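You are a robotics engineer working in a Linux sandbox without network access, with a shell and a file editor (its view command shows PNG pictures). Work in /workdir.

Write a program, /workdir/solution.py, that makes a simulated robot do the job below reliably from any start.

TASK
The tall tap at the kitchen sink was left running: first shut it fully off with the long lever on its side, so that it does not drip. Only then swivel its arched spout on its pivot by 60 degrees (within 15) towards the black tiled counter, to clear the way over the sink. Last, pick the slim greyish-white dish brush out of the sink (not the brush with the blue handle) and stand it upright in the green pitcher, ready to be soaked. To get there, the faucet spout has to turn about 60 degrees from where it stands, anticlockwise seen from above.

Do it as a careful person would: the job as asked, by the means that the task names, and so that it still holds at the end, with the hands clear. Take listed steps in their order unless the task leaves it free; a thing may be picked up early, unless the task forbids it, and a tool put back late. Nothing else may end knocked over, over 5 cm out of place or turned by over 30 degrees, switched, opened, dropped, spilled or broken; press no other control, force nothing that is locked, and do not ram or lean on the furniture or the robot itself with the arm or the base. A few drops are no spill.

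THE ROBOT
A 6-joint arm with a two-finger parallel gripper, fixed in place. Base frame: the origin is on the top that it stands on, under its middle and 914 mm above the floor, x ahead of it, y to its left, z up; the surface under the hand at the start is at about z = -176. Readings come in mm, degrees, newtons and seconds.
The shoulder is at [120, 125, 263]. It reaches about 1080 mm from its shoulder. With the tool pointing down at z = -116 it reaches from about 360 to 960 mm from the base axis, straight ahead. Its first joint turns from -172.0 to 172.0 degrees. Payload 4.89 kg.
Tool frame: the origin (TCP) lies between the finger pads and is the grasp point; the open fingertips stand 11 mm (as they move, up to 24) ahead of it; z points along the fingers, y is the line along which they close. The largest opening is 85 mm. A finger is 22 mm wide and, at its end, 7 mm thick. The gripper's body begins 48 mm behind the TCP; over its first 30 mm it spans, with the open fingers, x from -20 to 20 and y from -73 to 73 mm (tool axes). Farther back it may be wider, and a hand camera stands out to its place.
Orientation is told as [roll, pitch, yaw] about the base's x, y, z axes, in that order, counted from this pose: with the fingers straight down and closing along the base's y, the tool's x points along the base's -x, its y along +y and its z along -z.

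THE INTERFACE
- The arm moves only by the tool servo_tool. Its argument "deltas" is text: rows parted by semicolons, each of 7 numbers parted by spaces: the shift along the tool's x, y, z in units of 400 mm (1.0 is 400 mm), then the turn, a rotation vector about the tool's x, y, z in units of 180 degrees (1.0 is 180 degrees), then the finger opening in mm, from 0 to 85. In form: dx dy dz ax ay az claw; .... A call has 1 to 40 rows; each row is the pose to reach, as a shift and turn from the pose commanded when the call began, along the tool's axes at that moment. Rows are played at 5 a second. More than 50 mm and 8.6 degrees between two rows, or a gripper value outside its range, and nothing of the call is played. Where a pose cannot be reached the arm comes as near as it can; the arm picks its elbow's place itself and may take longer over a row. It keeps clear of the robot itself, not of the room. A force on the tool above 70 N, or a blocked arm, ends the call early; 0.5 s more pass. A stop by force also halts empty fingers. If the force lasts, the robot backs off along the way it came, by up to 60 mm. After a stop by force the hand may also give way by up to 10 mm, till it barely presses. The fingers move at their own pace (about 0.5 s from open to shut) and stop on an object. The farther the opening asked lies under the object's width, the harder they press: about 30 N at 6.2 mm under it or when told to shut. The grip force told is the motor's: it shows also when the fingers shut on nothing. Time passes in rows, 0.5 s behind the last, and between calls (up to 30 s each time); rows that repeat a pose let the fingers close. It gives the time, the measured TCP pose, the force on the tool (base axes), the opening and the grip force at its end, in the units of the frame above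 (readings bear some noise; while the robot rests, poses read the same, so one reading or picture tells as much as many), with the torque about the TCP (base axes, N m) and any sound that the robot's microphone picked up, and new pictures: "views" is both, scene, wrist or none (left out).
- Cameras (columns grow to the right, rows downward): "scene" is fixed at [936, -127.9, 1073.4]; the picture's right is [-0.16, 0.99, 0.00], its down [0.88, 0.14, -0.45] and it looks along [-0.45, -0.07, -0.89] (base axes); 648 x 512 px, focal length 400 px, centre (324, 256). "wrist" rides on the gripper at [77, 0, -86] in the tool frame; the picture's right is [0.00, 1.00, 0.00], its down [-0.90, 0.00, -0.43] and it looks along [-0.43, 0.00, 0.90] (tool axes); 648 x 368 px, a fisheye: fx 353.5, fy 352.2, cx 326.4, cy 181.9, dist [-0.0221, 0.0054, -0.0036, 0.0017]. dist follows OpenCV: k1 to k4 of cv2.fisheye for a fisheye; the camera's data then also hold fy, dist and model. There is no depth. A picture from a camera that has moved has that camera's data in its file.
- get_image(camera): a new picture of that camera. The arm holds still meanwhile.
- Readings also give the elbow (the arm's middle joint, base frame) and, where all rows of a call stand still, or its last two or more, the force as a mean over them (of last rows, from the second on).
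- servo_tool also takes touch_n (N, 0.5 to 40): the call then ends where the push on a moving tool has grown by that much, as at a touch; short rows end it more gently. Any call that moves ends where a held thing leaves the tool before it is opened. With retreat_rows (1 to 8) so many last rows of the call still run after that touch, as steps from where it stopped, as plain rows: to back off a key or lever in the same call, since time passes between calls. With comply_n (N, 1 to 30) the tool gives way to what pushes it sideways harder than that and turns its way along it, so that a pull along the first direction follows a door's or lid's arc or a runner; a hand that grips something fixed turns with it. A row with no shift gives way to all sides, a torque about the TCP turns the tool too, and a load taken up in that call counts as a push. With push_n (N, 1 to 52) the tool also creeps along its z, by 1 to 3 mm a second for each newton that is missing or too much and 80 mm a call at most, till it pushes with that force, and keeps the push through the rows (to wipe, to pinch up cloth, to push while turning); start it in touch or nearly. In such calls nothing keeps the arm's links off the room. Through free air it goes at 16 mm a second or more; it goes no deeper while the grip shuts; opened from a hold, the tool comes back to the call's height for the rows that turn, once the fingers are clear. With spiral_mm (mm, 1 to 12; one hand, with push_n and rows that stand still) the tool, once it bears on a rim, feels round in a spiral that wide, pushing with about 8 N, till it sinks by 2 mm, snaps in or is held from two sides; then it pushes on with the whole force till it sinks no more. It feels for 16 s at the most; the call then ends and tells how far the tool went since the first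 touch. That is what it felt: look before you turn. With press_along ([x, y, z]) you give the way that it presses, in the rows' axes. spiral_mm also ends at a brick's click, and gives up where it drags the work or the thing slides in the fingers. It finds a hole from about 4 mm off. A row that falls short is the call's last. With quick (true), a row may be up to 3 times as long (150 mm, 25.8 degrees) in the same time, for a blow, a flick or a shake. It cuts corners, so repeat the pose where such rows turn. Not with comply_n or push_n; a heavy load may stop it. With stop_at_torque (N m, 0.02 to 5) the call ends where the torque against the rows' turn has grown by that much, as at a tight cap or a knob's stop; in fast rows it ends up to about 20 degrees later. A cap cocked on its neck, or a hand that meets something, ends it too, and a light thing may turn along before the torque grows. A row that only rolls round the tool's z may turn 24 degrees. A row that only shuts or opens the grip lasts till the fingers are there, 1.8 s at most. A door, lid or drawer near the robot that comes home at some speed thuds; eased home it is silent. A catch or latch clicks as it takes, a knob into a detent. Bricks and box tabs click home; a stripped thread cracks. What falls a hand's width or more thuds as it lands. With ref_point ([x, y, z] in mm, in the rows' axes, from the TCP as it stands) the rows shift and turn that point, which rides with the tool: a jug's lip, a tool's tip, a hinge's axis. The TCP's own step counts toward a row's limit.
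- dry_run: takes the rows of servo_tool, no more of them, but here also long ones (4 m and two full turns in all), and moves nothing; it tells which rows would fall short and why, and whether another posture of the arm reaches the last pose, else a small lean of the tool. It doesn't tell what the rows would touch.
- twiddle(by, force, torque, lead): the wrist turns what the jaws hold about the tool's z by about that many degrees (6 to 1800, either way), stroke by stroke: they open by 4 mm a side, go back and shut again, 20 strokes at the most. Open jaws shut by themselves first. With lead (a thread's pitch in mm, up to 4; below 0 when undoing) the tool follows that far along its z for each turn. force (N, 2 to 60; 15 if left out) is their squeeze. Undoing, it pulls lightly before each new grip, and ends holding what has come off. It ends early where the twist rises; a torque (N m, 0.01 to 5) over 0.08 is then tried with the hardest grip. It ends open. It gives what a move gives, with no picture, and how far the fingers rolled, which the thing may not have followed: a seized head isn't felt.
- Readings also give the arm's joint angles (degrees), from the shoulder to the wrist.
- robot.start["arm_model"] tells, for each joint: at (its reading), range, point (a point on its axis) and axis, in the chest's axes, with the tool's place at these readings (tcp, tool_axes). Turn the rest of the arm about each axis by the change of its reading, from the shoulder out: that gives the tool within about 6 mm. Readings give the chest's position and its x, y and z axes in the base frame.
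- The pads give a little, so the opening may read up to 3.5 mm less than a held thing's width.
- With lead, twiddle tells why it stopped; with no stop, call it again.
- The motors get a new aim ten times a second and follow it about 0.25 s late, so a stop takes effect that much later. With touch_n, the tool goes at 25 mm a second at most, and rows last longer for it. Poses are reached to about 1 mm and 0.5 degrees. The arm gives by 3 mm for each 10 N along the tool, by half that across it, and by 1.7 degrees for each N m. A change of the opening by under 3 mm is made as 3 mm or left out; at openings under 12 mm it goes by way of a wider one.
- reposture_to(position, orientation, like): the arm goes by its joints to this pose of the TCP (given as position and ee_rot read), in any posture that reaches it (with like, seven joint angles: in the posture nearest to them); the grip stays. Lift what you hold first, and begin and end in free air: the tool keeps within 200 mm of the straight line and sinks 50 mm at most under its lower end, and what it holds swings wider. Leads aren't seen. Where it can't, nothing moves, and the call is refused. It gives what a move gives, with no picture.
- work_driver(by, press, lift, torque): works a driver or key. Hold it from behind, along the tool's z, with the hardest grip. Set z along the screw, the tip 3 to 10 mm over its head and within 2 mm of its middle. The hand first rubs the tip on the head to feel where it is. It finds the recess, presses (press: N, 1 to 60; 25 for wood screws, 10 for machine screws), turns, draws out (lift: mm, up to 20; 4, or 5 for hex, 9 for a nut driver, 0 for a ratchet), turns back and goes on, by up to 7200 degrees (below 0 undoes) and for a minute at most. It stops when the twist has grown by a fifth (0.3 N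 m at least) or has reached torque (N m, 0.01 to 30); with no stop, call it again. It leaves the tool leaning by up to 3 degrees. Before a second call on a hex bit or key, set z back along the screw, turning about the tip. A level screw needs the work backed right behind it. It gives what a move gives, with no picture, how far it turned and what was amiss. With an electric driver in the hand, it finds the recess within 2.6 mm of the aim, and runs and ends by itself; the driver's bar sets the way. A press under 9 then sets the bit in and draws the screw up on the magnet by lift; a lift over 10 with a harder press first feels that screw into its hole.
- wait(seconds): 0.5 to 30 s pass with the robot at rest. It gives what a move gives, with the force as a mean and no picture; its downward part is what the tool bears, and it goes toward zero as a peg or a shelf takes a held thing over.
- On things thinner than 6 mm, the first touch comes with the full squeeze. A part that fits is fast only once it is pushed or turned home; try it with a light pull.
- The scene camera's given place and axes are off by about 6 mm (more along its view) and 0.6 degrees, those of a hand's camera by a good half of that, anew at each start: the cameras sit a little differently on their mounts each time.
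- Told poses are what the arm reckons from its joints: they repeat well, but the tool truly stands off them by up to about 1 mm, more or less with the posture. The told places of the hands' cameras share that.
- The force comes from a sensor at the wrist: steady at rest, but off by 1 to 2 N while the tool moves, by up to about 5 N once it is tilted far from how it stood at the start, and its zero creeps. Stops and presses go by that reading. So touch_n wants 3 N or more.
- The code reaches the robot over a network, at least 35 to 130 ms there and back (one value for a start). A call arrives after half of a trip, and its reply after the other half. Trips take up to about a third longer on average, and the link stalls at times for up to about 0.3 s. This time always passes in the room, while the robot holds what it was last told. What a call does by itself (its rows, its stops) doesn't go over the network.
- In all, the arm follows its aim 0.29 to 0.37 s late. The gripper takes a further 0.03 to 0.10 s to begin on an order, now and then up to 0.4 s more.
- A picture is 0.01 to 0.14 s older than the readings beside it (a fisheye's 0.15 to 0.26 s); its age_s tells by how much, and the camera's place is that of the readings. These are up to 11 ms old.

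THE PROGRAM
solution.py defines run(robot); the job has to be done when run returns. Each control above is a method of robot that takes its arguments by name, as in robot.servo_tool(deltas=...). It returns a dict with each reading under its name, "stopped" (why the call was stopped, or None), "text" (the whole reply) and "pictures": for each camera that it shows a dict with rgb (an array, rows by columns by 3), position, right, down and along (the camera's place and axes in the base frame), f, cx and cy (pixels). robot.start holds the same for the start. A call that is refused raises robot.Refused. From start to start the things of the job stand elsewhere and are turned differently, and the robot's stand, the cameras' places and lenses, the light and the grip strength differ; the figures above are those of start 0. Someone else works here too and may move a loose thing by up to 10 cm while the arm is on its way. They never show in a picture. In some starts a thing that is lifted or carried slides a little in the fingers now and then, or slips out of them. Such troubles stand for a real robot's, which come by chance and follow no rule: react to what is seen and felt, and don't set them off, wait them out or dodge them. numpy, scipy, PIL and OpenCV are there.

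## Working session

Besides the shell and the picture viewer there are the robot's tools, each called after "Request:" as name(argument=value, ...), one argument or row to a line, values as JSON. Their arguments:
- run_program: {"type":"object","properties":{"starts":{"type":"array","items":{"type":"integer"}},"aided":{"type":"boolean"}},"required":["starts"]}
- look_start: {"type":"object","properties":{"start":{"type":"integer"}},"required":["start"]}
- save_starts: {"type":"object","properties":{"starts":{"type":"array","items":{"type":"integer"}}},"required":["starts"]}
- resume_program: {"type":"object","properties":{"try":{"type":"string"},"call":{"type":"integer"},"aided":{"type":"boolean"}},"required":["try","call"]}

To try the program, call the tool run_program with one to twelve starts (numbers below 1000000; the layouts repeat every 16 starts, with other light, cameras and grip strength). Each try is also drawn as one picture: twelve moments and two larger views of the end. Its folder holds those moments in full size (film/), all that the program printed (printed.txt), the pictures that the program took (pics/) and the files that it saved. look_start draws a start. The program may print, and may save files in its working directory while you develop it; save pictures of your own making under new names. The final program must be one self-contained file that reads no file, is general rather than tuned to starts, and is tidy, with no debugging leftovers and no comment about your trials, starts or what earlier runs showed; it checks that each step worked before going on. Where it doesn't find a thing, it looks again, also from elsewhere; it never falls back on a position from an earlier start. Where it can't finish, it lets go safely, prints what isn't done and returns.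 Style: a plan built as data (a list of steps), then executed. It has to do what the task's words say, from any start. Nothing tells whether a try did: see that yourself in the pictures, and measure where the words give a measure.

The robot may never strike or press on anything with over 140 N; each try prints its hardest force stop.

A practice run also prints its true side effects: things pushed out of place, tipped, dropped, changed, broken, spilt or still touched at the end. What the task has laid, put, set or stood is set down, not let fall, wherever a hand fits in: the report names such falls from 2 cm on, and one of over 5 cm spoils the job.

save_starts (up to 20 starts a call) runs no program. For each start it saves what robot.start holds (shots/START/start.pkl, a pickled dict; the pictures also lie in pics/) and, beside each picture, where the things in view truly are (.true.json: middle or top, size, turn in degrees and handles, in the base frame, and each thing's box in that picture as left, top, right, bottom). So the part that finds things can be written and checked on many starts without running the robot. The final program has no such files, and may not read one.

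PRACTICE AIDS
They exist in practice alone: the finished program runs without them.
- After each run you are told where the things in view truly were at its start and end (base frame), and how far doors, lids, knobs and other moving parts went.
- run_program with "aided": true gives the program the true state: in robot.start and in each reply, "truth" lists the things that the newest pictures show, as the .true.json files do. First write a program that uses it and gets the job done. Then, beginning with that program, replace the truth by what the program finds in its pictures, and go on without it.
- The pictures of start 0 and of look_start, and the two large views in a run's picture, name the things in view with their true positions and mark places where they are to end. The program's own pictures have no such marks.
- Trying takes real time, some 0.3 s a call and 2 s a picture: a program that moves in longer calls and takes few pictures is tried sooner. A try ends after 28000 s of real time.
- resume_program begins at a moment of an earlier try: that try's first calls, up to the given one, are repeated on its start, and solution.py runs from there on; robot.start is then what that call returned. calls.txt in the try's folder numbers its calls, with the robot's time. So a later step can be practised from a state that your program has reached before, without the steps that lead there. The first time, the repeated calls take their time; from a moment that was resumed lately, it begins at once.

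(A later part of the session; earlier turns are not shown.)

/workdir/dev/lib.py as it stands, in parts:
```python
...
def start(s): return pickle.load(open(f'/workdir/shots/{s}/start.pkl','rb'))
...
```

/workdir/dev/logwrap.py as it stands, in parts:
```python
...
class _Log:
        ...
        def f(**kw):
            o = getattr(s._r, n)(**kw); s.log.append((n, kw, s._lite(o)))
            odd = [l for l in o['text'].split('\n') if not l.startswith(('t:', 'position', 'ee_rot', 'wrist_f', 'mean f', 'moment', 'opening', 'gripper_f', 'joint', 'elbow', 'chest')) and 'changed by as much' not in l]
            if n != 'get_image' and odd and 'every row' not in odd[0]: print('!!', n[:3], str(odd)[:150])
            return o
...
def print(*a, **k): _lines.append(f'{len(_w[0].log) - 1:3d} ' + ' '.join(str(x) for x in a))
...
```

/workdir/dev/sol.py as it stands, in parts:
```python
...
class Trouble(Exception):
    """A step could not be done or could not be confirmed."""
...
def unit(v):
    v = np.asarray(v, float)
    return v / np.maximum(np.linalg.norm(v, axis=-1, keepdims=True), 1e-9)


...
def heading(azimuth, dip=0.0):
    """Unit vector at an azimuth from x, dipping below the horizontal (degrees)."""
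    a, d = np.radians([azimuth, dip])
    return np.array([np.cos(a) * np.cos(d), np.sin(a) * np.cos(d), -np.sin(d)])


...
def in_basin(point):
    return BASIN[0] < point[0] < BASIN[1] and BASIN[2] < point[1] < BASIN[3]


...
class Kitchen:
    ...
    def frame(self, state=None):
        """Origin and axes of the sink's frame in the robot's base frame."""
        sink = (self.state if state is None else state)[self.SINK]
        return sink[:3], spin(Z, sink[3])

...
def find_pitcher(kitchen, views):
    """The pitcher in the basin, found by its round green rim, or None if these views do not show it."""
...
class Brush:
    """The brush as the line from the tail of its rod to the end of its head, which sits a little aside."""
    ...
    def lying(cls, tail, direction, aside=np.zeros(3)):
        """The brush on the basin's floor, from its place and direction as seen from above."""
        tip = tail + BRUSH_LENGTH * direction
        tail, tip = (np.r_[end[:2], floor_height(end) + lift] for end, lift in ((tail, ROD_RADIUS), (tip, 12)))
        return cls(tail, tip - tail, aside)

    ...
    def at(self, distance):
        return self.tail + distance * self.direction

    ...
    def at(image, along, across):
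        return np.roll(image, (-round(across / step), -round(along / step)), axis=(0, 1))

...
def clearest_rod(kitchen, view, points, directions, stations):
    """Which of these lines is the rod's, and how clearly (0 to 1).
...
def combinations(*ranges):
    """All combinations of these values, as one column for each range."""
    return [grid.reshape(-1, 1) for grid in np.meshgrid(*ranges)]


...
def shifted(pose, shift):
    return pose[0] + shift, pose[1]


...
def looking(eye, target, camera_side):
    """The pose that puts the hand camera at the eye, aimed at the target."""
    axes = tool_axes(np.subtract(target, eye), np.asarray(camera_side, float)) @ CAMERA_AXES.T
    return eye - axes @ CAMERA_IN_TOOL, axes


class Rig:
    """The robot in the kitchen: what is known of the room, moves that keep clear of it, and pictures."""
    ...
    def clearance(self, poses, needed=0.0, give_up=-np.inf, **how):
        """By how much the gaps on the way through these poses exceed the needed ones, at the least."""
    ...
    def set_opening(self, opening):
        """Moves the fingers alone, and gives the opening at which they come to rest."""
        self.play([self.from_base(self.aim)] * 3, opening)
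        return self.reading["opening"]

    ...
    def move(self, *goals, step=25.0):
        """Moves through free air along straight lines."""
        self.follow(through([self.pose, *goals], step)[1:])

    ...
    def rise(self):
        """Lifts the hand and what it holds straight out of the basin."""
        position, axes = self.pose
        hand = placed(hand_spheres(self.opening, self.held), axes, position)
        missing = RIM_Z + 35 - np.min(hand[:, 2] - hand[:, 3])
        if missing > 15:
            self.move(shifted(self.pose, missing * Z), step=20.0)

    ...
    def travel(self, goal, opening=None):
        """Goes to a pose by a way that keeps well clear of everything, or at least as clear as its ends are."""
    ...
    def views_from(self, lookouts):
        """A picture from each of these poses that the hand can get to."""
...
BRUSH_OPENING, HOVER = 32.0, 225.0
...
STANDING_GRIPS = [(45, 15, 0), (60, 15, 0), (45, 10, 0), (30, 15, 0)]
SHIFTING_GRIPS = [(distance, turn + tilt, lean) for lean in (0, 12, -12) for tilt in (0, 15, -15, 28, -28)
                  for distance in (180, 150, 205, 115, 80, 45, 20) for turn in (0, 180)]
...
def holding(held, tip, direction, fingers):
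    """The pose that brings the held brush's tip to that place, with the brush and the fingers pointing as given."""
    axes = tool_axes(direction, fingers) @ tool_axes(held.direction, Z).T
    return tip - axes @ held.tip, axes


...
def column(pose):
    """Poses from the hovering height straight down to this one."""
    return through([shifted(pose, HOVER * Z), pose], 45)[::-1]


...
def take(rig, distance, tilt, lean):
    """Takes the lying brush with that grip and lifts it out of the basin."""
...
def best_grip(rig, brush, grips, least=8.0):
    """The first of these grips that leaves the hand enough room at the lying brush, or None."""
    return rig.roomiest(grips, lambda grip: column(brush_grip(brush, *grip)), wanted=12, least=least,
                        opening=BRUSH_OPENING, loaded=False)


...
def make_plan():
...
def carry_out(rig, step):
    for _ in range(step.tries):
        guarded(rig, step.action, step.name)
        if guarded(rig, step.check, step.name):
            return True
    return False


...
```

```bash
cd /workdir/dev; cat > probe2.py <<'E'

LOOKS = [looking(e, t, -Y) for e, t in (((60,270,520),(20,255,-100)), ((170,260,420),(160,260,-170)), ((40,250,280),(40,250,-170)),
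   ((200,250,250),(180,250,-170)), ((60,350,250),(60,260,-170)), ((-110,270,250),(-110,250,-170)), ((40,170,250),(40,240,-170)), ((-80,260,190),(-80,255,-170)), ((150,260,190),(150,255,-170)))]
def true_brush(rig):
    r = rig.robot.log[-1][2]
    t = [t for t in r.get('truth', []) if t['name'] == 'dish brush']
    if not t: return None
    t = t[0]; o, f = rig.kitchen.frame()
    c, d = f.T @ (np.array(t['centre']) - o), f.T @ heading(t['yaw'])
    return Brush.lying(c - 134.5 * d, d), t
_refind = refind_lying_brush
def refind_lying_brush(k, v, b):
    across = unit(np.cross(Z, b.direction))
    offsets, turns = combinations(np.arange(-10, 10.1, 0.25), np.radians(np.arange(-4, 4.1, 0.25)))
    points, directions = b.at(70) + offsets * across, unit(b.direction + turns * across)
    best, clarity = clearest_rod(k, v, points, directions, np.arange(-50, 51, 4))
    return Brush(points[best] - 70 * directions[best], directions[best], b.aside)
def run(robot):
    rig, plan = Rig(robot), make_plan()
    rng = np.random.default_rng(int(abs(robot.start['position'][0]) * 10))
    for step in plan[:3]: carry_out(rig, step)
    index = []
    for n in range(5):
        views, tb = [], None
        for i, l in enumerate(LOOKS):
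            for v in rig.views_from([l]):
                views.append(v); tb = true_brush(rig) or tb; index.append((n, i, len(robot.log) - 1))
        rig.pitcher = find_pitcher(rig.kitchen, views[:2]) or rig.pitcher
        print('TRUE', n, tb and (tb[0].tail, tb[0].direction, tb[1]['tilt']))
        import pickle; pickle.dump((index, rig.kitchen.state), open('index.pkl', 'wb'))
        if n == 4 or tb is None: break
        rig.brush = tb[0]
        for attempt in range(2):
            try:
                rig.brush = tb[0]
                grip = best_grip(rig, rig.brush, STANDING_GRIPS) or best_grip(rig, rig.brush, SHIFTING_GRIPS, least=2)
                if grip is None: raise Trouble('no grip')
                take(rig, *grip)
                for _ in range(300):
                    d = heading(rng.uniform(-180, 180)); c = np.array([rng.uniform(-200, 300), rng.uniform(90, 370), 0])
                    b = Brush.lying(c - 134 * d, d)
                    if not (in_basin(b.at(-15)) and in_basin(b.at(284))): continue
                    pose = shifted(holding(rig.held, b.tip, b.direction, -Z), rng.uniform(10, 140) * Z)
                    if rig.clearance(column(pose)) > 8: break
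                rig.travel(shifted(pose, HOVER * Z)); rig.move(pose)
                rig.held = None; rig.set_opening(40); rig.rise()
                break
            except Trouble as t:
                print('trouble', t); rig.held = None; rig.set_opening(40)
                for v in rig.views_from(LOOKS[2:3]): tb = true_brush(rig) or tb
E
cat sol.py probe2.py logwrap.py > ../solution.py
```

```text
(no output)
```

Request:
run_program(
  starts=[22,208,247,114,115,116],
  aided=true,
)

```text
start 22: the program ran to its end; ended at 458 s after 341 calls; force stops 0; side effects: none; picture: runs/020_start22/film.png
truly, at the start (base frame, mm): faucet lever middle [85.0, -575.0, 82.0], turned to 45.0 degrees (shut 0.0, open 45.0); faucet spout middle [236.0, -556.0, 315.0], turned to 0.0 degrees (shut 0.0, open 60.0); dish brush middle [355.0, -553.0, -166.0], turned -135.0 degrees; stoneware pitcher middle [472.0, -716.0, -85.0], turned -10.0 degrees; jade plant middle [-137.0, -492.0, 492.0], turned -135.0 degrees; sink window right sash middle [-230.0, -572.0, 718.0], turned to 0.0 degrees (shut 0.0, open 40.0); mint plant middle [128.0, -765.0, 412.0], turned -135.0 degrees
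truly, at the end (base frame, mm): faucet lever middle [90.0, -570.0, 84.0], turned to 0.0 degrees (shut 0.0, open 45.0); faucet spout middle [129.0, -526.0, 315.0], turned to 58.5 degrees (shut 0.0, open 60.0); dish brush middle [234.0, -389.0, -168.0], turned -39.0 degrees; stoneware pitcher middle [472.0, -716.0, -85.0], turned -10.0 degrees; soap tray middle [304.0, -799.0, 14.0], turned -135.0 degrees; soap dispenser middle [336.0, -831.0, 78.0], turned 135.0 degrees; soap dispenser pump middle [343.0, -838.0, 168.0], slid to -0.0 (shut 0.0, open 13.0); sink stopper middle [428.0, -923.0, 19.0], turned -135.0 degrees
truly, parts that move: faucet lever turns from 0 (shut) to 45 (open) degrees: 45 at the start, -0 to 45 on the way, 0 at the end; faucet spout turns from 0 (shut) to 60 (open) degrees: 0 at the start, 0 to 58.5 on the way, 58.5 at the end; sink window right sash turns from 0 (shut) to 40 (open) degrees: 0 at the start, 0 to 0 on the way, 0 at the end; drinking water lever turns from 0 (shut) to 60 (open) degrees: 0 at the start, 0 to 0 on the way, 0 at the end; soap dispenser pump slides from 0 (shut) to 13 (open) mm: -0 at the start, -0 to -0 on the way, -0 at the end

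start 208: the program ran to its end; ended at 418 s after 390 calls; force stops 0; side effects: none; picture: runs/020_start208/film.png
truly, at the start (base frame, mm): faucet lever middle [517.0, -396.0, 82.0], turned to 45.0 degrees (shut 0.0, open 45.0); faucet spout middle [610.0, -276.0, 315.0], turned to 0.0 degrees (shut 0.0, open 60.0); dish brush middle [692.0, -190.0, -166.0], turned -90.0 degrees; stoneware pitcher middle [848.0, -89.0, -85.0], turned -159.0 degrees; jade plant middle [301.0, -495.0, 492.0], turned -90.0 degrees; sink window right crank middle [110.0, -555.0, 355.0], turned to 0.0 degrees (shut 0.0, open 720.0); sink window right sash middle [292.0, -618.0, 718.0], turned to 0.0 degrees (shut 0.0, open 40.0)
truly, at the end (base frame, mm): faucet lever middle [517.0, -390.0, 84.0], turned to 0.0 degrees (shut 0.0, open 45.0); faucet spout middle [514.0, -329.0, 315.0], turned to 57.6 degrees (shut 0.0, open 60.0); dish brush middle [727.0, -119.0, -168.0], turned -124.0 degrees; stoneware pitcher middle [848.0, -89.0, -85.0], turned -159.0 degrees; soap tray middle [830.0, -400.0, 14.0], turned -90.0 degrees; soap dispenser middle [875.0, -400.0, 78.0], turned 180.0 degrees; soap dispenser pump middle [885.0, -400.0, 168.0], slid to -0.0 (shut 0.0, open 13.0); left tip-out tray middle [888.0, 103.0, -167.0], turned to -0.0 degrees (shut 0.0, open 40.0); sink stopper middle [1005.0, -400.0, 19.0], turned -90.0 degrees
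truly, parts that move: faucet lever turns from 0 (shut) to 45 (open) degrees: 45 at the start, -0 to 45 on the way, 0 at the end; faucet spout turns from 0 (shut) to 60 (open) degrees: 0 at the start, -0.5 to 57.6 on the way, 57.6 at the end; sink window right crank turns from 0 (shut) to 720 (open) degrees: 0 at the start, 0 to 0 on the way, 0 at the end; sink window right sash turns from 0 (shut) to 40 (open) degrees: 0 at the start, 0 to 0 on the way, 0 at the end; drinking water lever turns from 0 (shut) to 60 (open) degrees: 0 at the start, 0 to 0 on the way, 0 at the end; soap dispenser pump slides from 0 (shut) to 13 (open) mm: -0 at the start, -0 to -0 on the way, -0 at the end; left tip-out tray turns from 0 (shut) to 40 (open) degrees: -0 at the start, -0 to -0 on the way, -0 at the end

start 247: the program ran to its end; ended at 408 s after 302 calls; force stops 0; side effects: none; picture: runs/020_start247/film.png
truly, at the start (base frame, mm): faucet lever middle [517.0, -396.0, 82.0], turned to 45.0 degrees (shut 0.0, open 45.0); faucet spout middle [610.0, -276.0, 315.0], turned to 0.0 degrees (shut 0.0, open 60.0); dish brush middle [692.0, -190.0, -166.0], turned -90.0 degrees; stoneware pitcher middle [828.0, -71.0, -85.0], turned 5.0 degrees; jade plant middle [301.0, -495.0, 492.0], turned -90.0 degrees; sink window right crank middle [110.0, -555.0, 355.0], turned to 0.0 degrees (shut 0.0, open 720.0); sink window right sash middle [292.0, -618.0, 718.0], turned to 0.0 degrees (shut 0.0, open 40.0)
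truly, at the end (base frame, mm): faucet lever middle [517.0, -390.0, 84.0], turned to 0.0 degrees (shut 0.0, open 45.0); faucet spout middle [514.0, -329.0, 315.0], turned to 57.6 degrees (shut 0.0, open 60.0); dish brush middle [692.0, -194.0, -162.0], turned -155.0 degrees; stoneware pitcher middle [851.0, -141.0, -85.0], turned 4.0 degrees; soap tray middle [830.0, -400.0, 14.0], turned -90.0 degrees; soap dispenser middle [875.0, -400.0, 78.0], turned 180.0 degrees; soap dispenser pump middle [885.0, -400.0, 168.0], slid to -0.0 (shut 0.0, open 13.0); left tip-out tray middle [888.0, 103.0, -167.0], turned to -0.0 degrees (shut 0.0, open 40.0); sink stopper middle [1005.0, -400.0, 19.0], turned -90.0 degrees
truly, parts that move: faucet lever turns from 0 (shut) to 45 (open) degrees: 45 at the start, -0 to 45 on the way, 0 at the end; faucet spout turns from 0 (shut) to 60 (open) degrees: 0 at the start, 0 to 57.6 on the way, 57.6 at the end; sink window right crank turns from 0 (shut) to 720 (open) degrees: 0 at the start, 0 to 0 on the way, 0 at the end; sink window right sash turns from 0 (shut) to 40 (open) degrees: 0 at the start, 0 to 0 on the way, 0 at the end; drinking water lever turns from 0 (shut) to 60 (open) degrees: 0 at the start, 0 to 0 on the way, 0 at the end; soap dispenser pump slides from 0 (shut) to 13 (open) mm: -0 at the start, -0 to -0 on the way, -0 at the end; left tip-out tray turns from 0 (shut) to 40 (open) degrees: -0 at the start, -0 to -0 on the way, -0 at the end

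start 114: the program ran to its end; ended at 309 s after 402 calls; force stops 0; side effects: none; picture: runs/020_start114/film.png
truly, at the start (base frame, mm): faucet lever middle [517.0, -396.0, 82.0], turned to 45.0 degrees (shut 0.0, open 45.0); faucet spout middle [610.0, -276.0, 315.0], turned to 0.0 degrees (shut 0.0, open 60.0); dish brush middle [692.0, -190.0, -166.0], turned -90.0 degrees; stoneware pitcher middle [823.0, -160.0, -85.0], turned -72.0 degrees
truly, at the end (base frame, mm): faucet lever middle [517.0, -390.0, 84.0], turned to 0.0 degrees (shut 0.0, open 45.0); faucet spout middle [514.0, -329.0, 315.0], turned to 57.8 degrees (shut 0.0, open 60.0); dish brush middle [435.0, -162.0, -168.0], turned 9.0 degrees; stoneware pitcher middle [823.0, -160.0, -85.0], turned -72.0 degrees; soap tray middle [830.0, -400.0, 14.0], turned -90.0 degrees; soap dispenser middle [875.0, -400.0, 78.0], turned 180.0 degrees; soap dispenser pump middle [885.0, -400.0, 168.0], slid to -0.0 (shut 0.0, open 13.0); sink stopper middle [1005.0, -400.0, 19.0], turned -90.0 degrees
truly, parts that move: faucet lever turns from 0 (shut) to 45 (open) degrees: 45 at the start, -0 to 45 on the way, 0 at the end; faucet spout turns from 0 (shut) to 60 (open) degrees: 0 at the start, -0.2 to 57.8 on the way, 57.8 at the end; drinking water lever turns from 0 (shut) to 60 (open) degrees: 0 at the start, 0 to 0 on the way, 0 at the end; soap dispenser pump slides from 0 (shut) to 13 (open) mm: -0 at the start, -0 to -0 on the way, -0 at the end; sink window right crank turns from 0 (shut) to 720 (open) degrees: 0 at the start, 0 to 0 on the way, 0 at the end; sink window right sash turns from 0 (shut) to 40 (open) degrees: 0 at the start, 0 to 0 on the way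, 0 at the end

start 115: the program ran to its end; ended at 362 s after 304 calls; force stops 0; side effects: none; picture: runs/020_start115/film.png
truly, at the start (base frame, mm): faucet lever middle [517.0, -396.0, 82.0], turned to 45.0 degrees (shut 0.0, open 45.0); faucet spout middle [610.0, -276.0, 315.0], turned to 0.0 degrees (shut 0.0, open 60.0); dish brush middle [692.0, -190.0, -166.0], turned -90.0 degrees; stoneware pitcher middle [849.0, -150.0, -85.0], turned 51.0 degrees; jade plant middle [301.0, -495.0, 492.0], turned -90.0 degrees; sink window right crank middle [110.0, -555.0, 355.0], turned to 0.0 degrees (shut 0.0, open 720.0); sink window right sash middle [292.0, -618.0, 718.0], turned to 0.0 degrees (shut 0.0, open 40.0)
truly, at the end (base frame, mm): faucet lever middle [517.0, -390.0, 84.0], turned to 0.0 degrees (shut 0.0, open 45.0); faucet spout middle [514.0, -329.0, 315.0], turned to 57.6 degrees (shut 0.0, open 60.0); dish brush middle [603.0, -40.0, -166.0], turned 171.0 degrees; stoneware pitcher middle [849.0, -150.0, -85.0], turned 51.0 degrees; soap tray middle [830.0, -400.0, 14.0], turned -90.0 degrees; soap dispenser middle [875.0, -400.0, 78.0], turned 180.0 degrees; soap dispenser pump middle [885.0, -400.0, 168.0], slid to -0.0 (shut 0.0, open 13.0); sink stopper middle [1005.0, -400.0, 19.0], turned -90.0 degrees
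truly, parts that move: faucet lever turns from 0 (shut) to 45 (open) degrees: 45 at the start, -0 to 45 on the way, 0 at the end; faucet spout turns from 0 (shut) to 60 (open) degrees: 0 at the start, -0.1 to 57.6 on the way, 57.6 at the end; sink window right crank turns from 0 (shut) to 720 (open) degrees: 0 at the start, 0 to 0 on the way, 0 at the end; sink window right sash turns from 0 (shut) to 40 (open) degrees: 0 at the start, 0 to 0 on the way, 0 at the end; drinking water lever turns from 0 (shut) to 60 (open) degrees: 0 at the start, 0 to 0 on the way, 0 at the end; soap dispenser pump slides from 0 (shut) to 13 (open) mm: -0 at the start, -0 to -0 on the way, -0 at the end

start 116: the program ran to its end; ended at 317 s after 278 calls; force stops 0; side effects: none; picture: runs/020_start116/film.png
truly, at the start (base frame, mm): faucet lever middle [517.0, -396.0, 82.0], turned to 45.0 degrees (shut 0.0, open 45.0); faucet spout middle [610.0, -276.0, 315.0], turned to 0.0 degrees (shut 0.0, open 60.0); dish brush middle [692.0, -190.0, -166.0], turned -90.0 degrees; stoneware pitcher middle [935.0, -148.0, -85.0], turned -58.0 degrees
truly, at the end (base frame, mm): faucet lever middle [517.0, -390.0, 84.0], turned to 0.0 degrees (shut 0.0, open 45.0); faucet spout middle [513.0, -330.0, 315.0], turned to 58.0 degrees (shut 0.0, open 60.0); dish brush middle [811.0, -303.0, -166.0], turned 5.0 degrees; stoneware pitcher middle [935.0, -148.0, -85.0], turned -58.0 degrees; soap tray middle [830.0, -400.0, 14.0], turned -90.0 degrees; soap dispenser middle [875.0, -400.0, 78.0], turned 180.0 degrees; soap dispenser pump middle [885.0, -400.0, 168.0], slid to -0.0 (shut 0.0, open 13.0); sink stopper middle [1005.0, -400.0, 19.0], turned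 -90.0 degrees
truly, parts that move: faucet lever turns from 0 (shut) to 45 (open) degrees: 45 at the start, -0 to 45 on the way, 0 at the end; faucet spout turns from 0 (shut) to 60 (open) degrees: 0 at the start, 0 to 58 on the way, 58 at the end; drinking water lever turns from 0 (shut) to 60 (open) degrees: 0 at the start, 0 to 0 on the way, 0 at the end; soap dispenser pump slides from 0 (shut) to 13 (open) mm: -0 at the start, -0 to -0 on the way, -0 at the end; sink window right sash turns from 0 (shut) to 40 (open) degrees: 0 at the start, 0 to 0 on the way, 0 at the end; sink window left crank turns from 0 (shut) to 720 (open) degrees: 0 at the start, 0 to 0 on the way, 0 at the end
```

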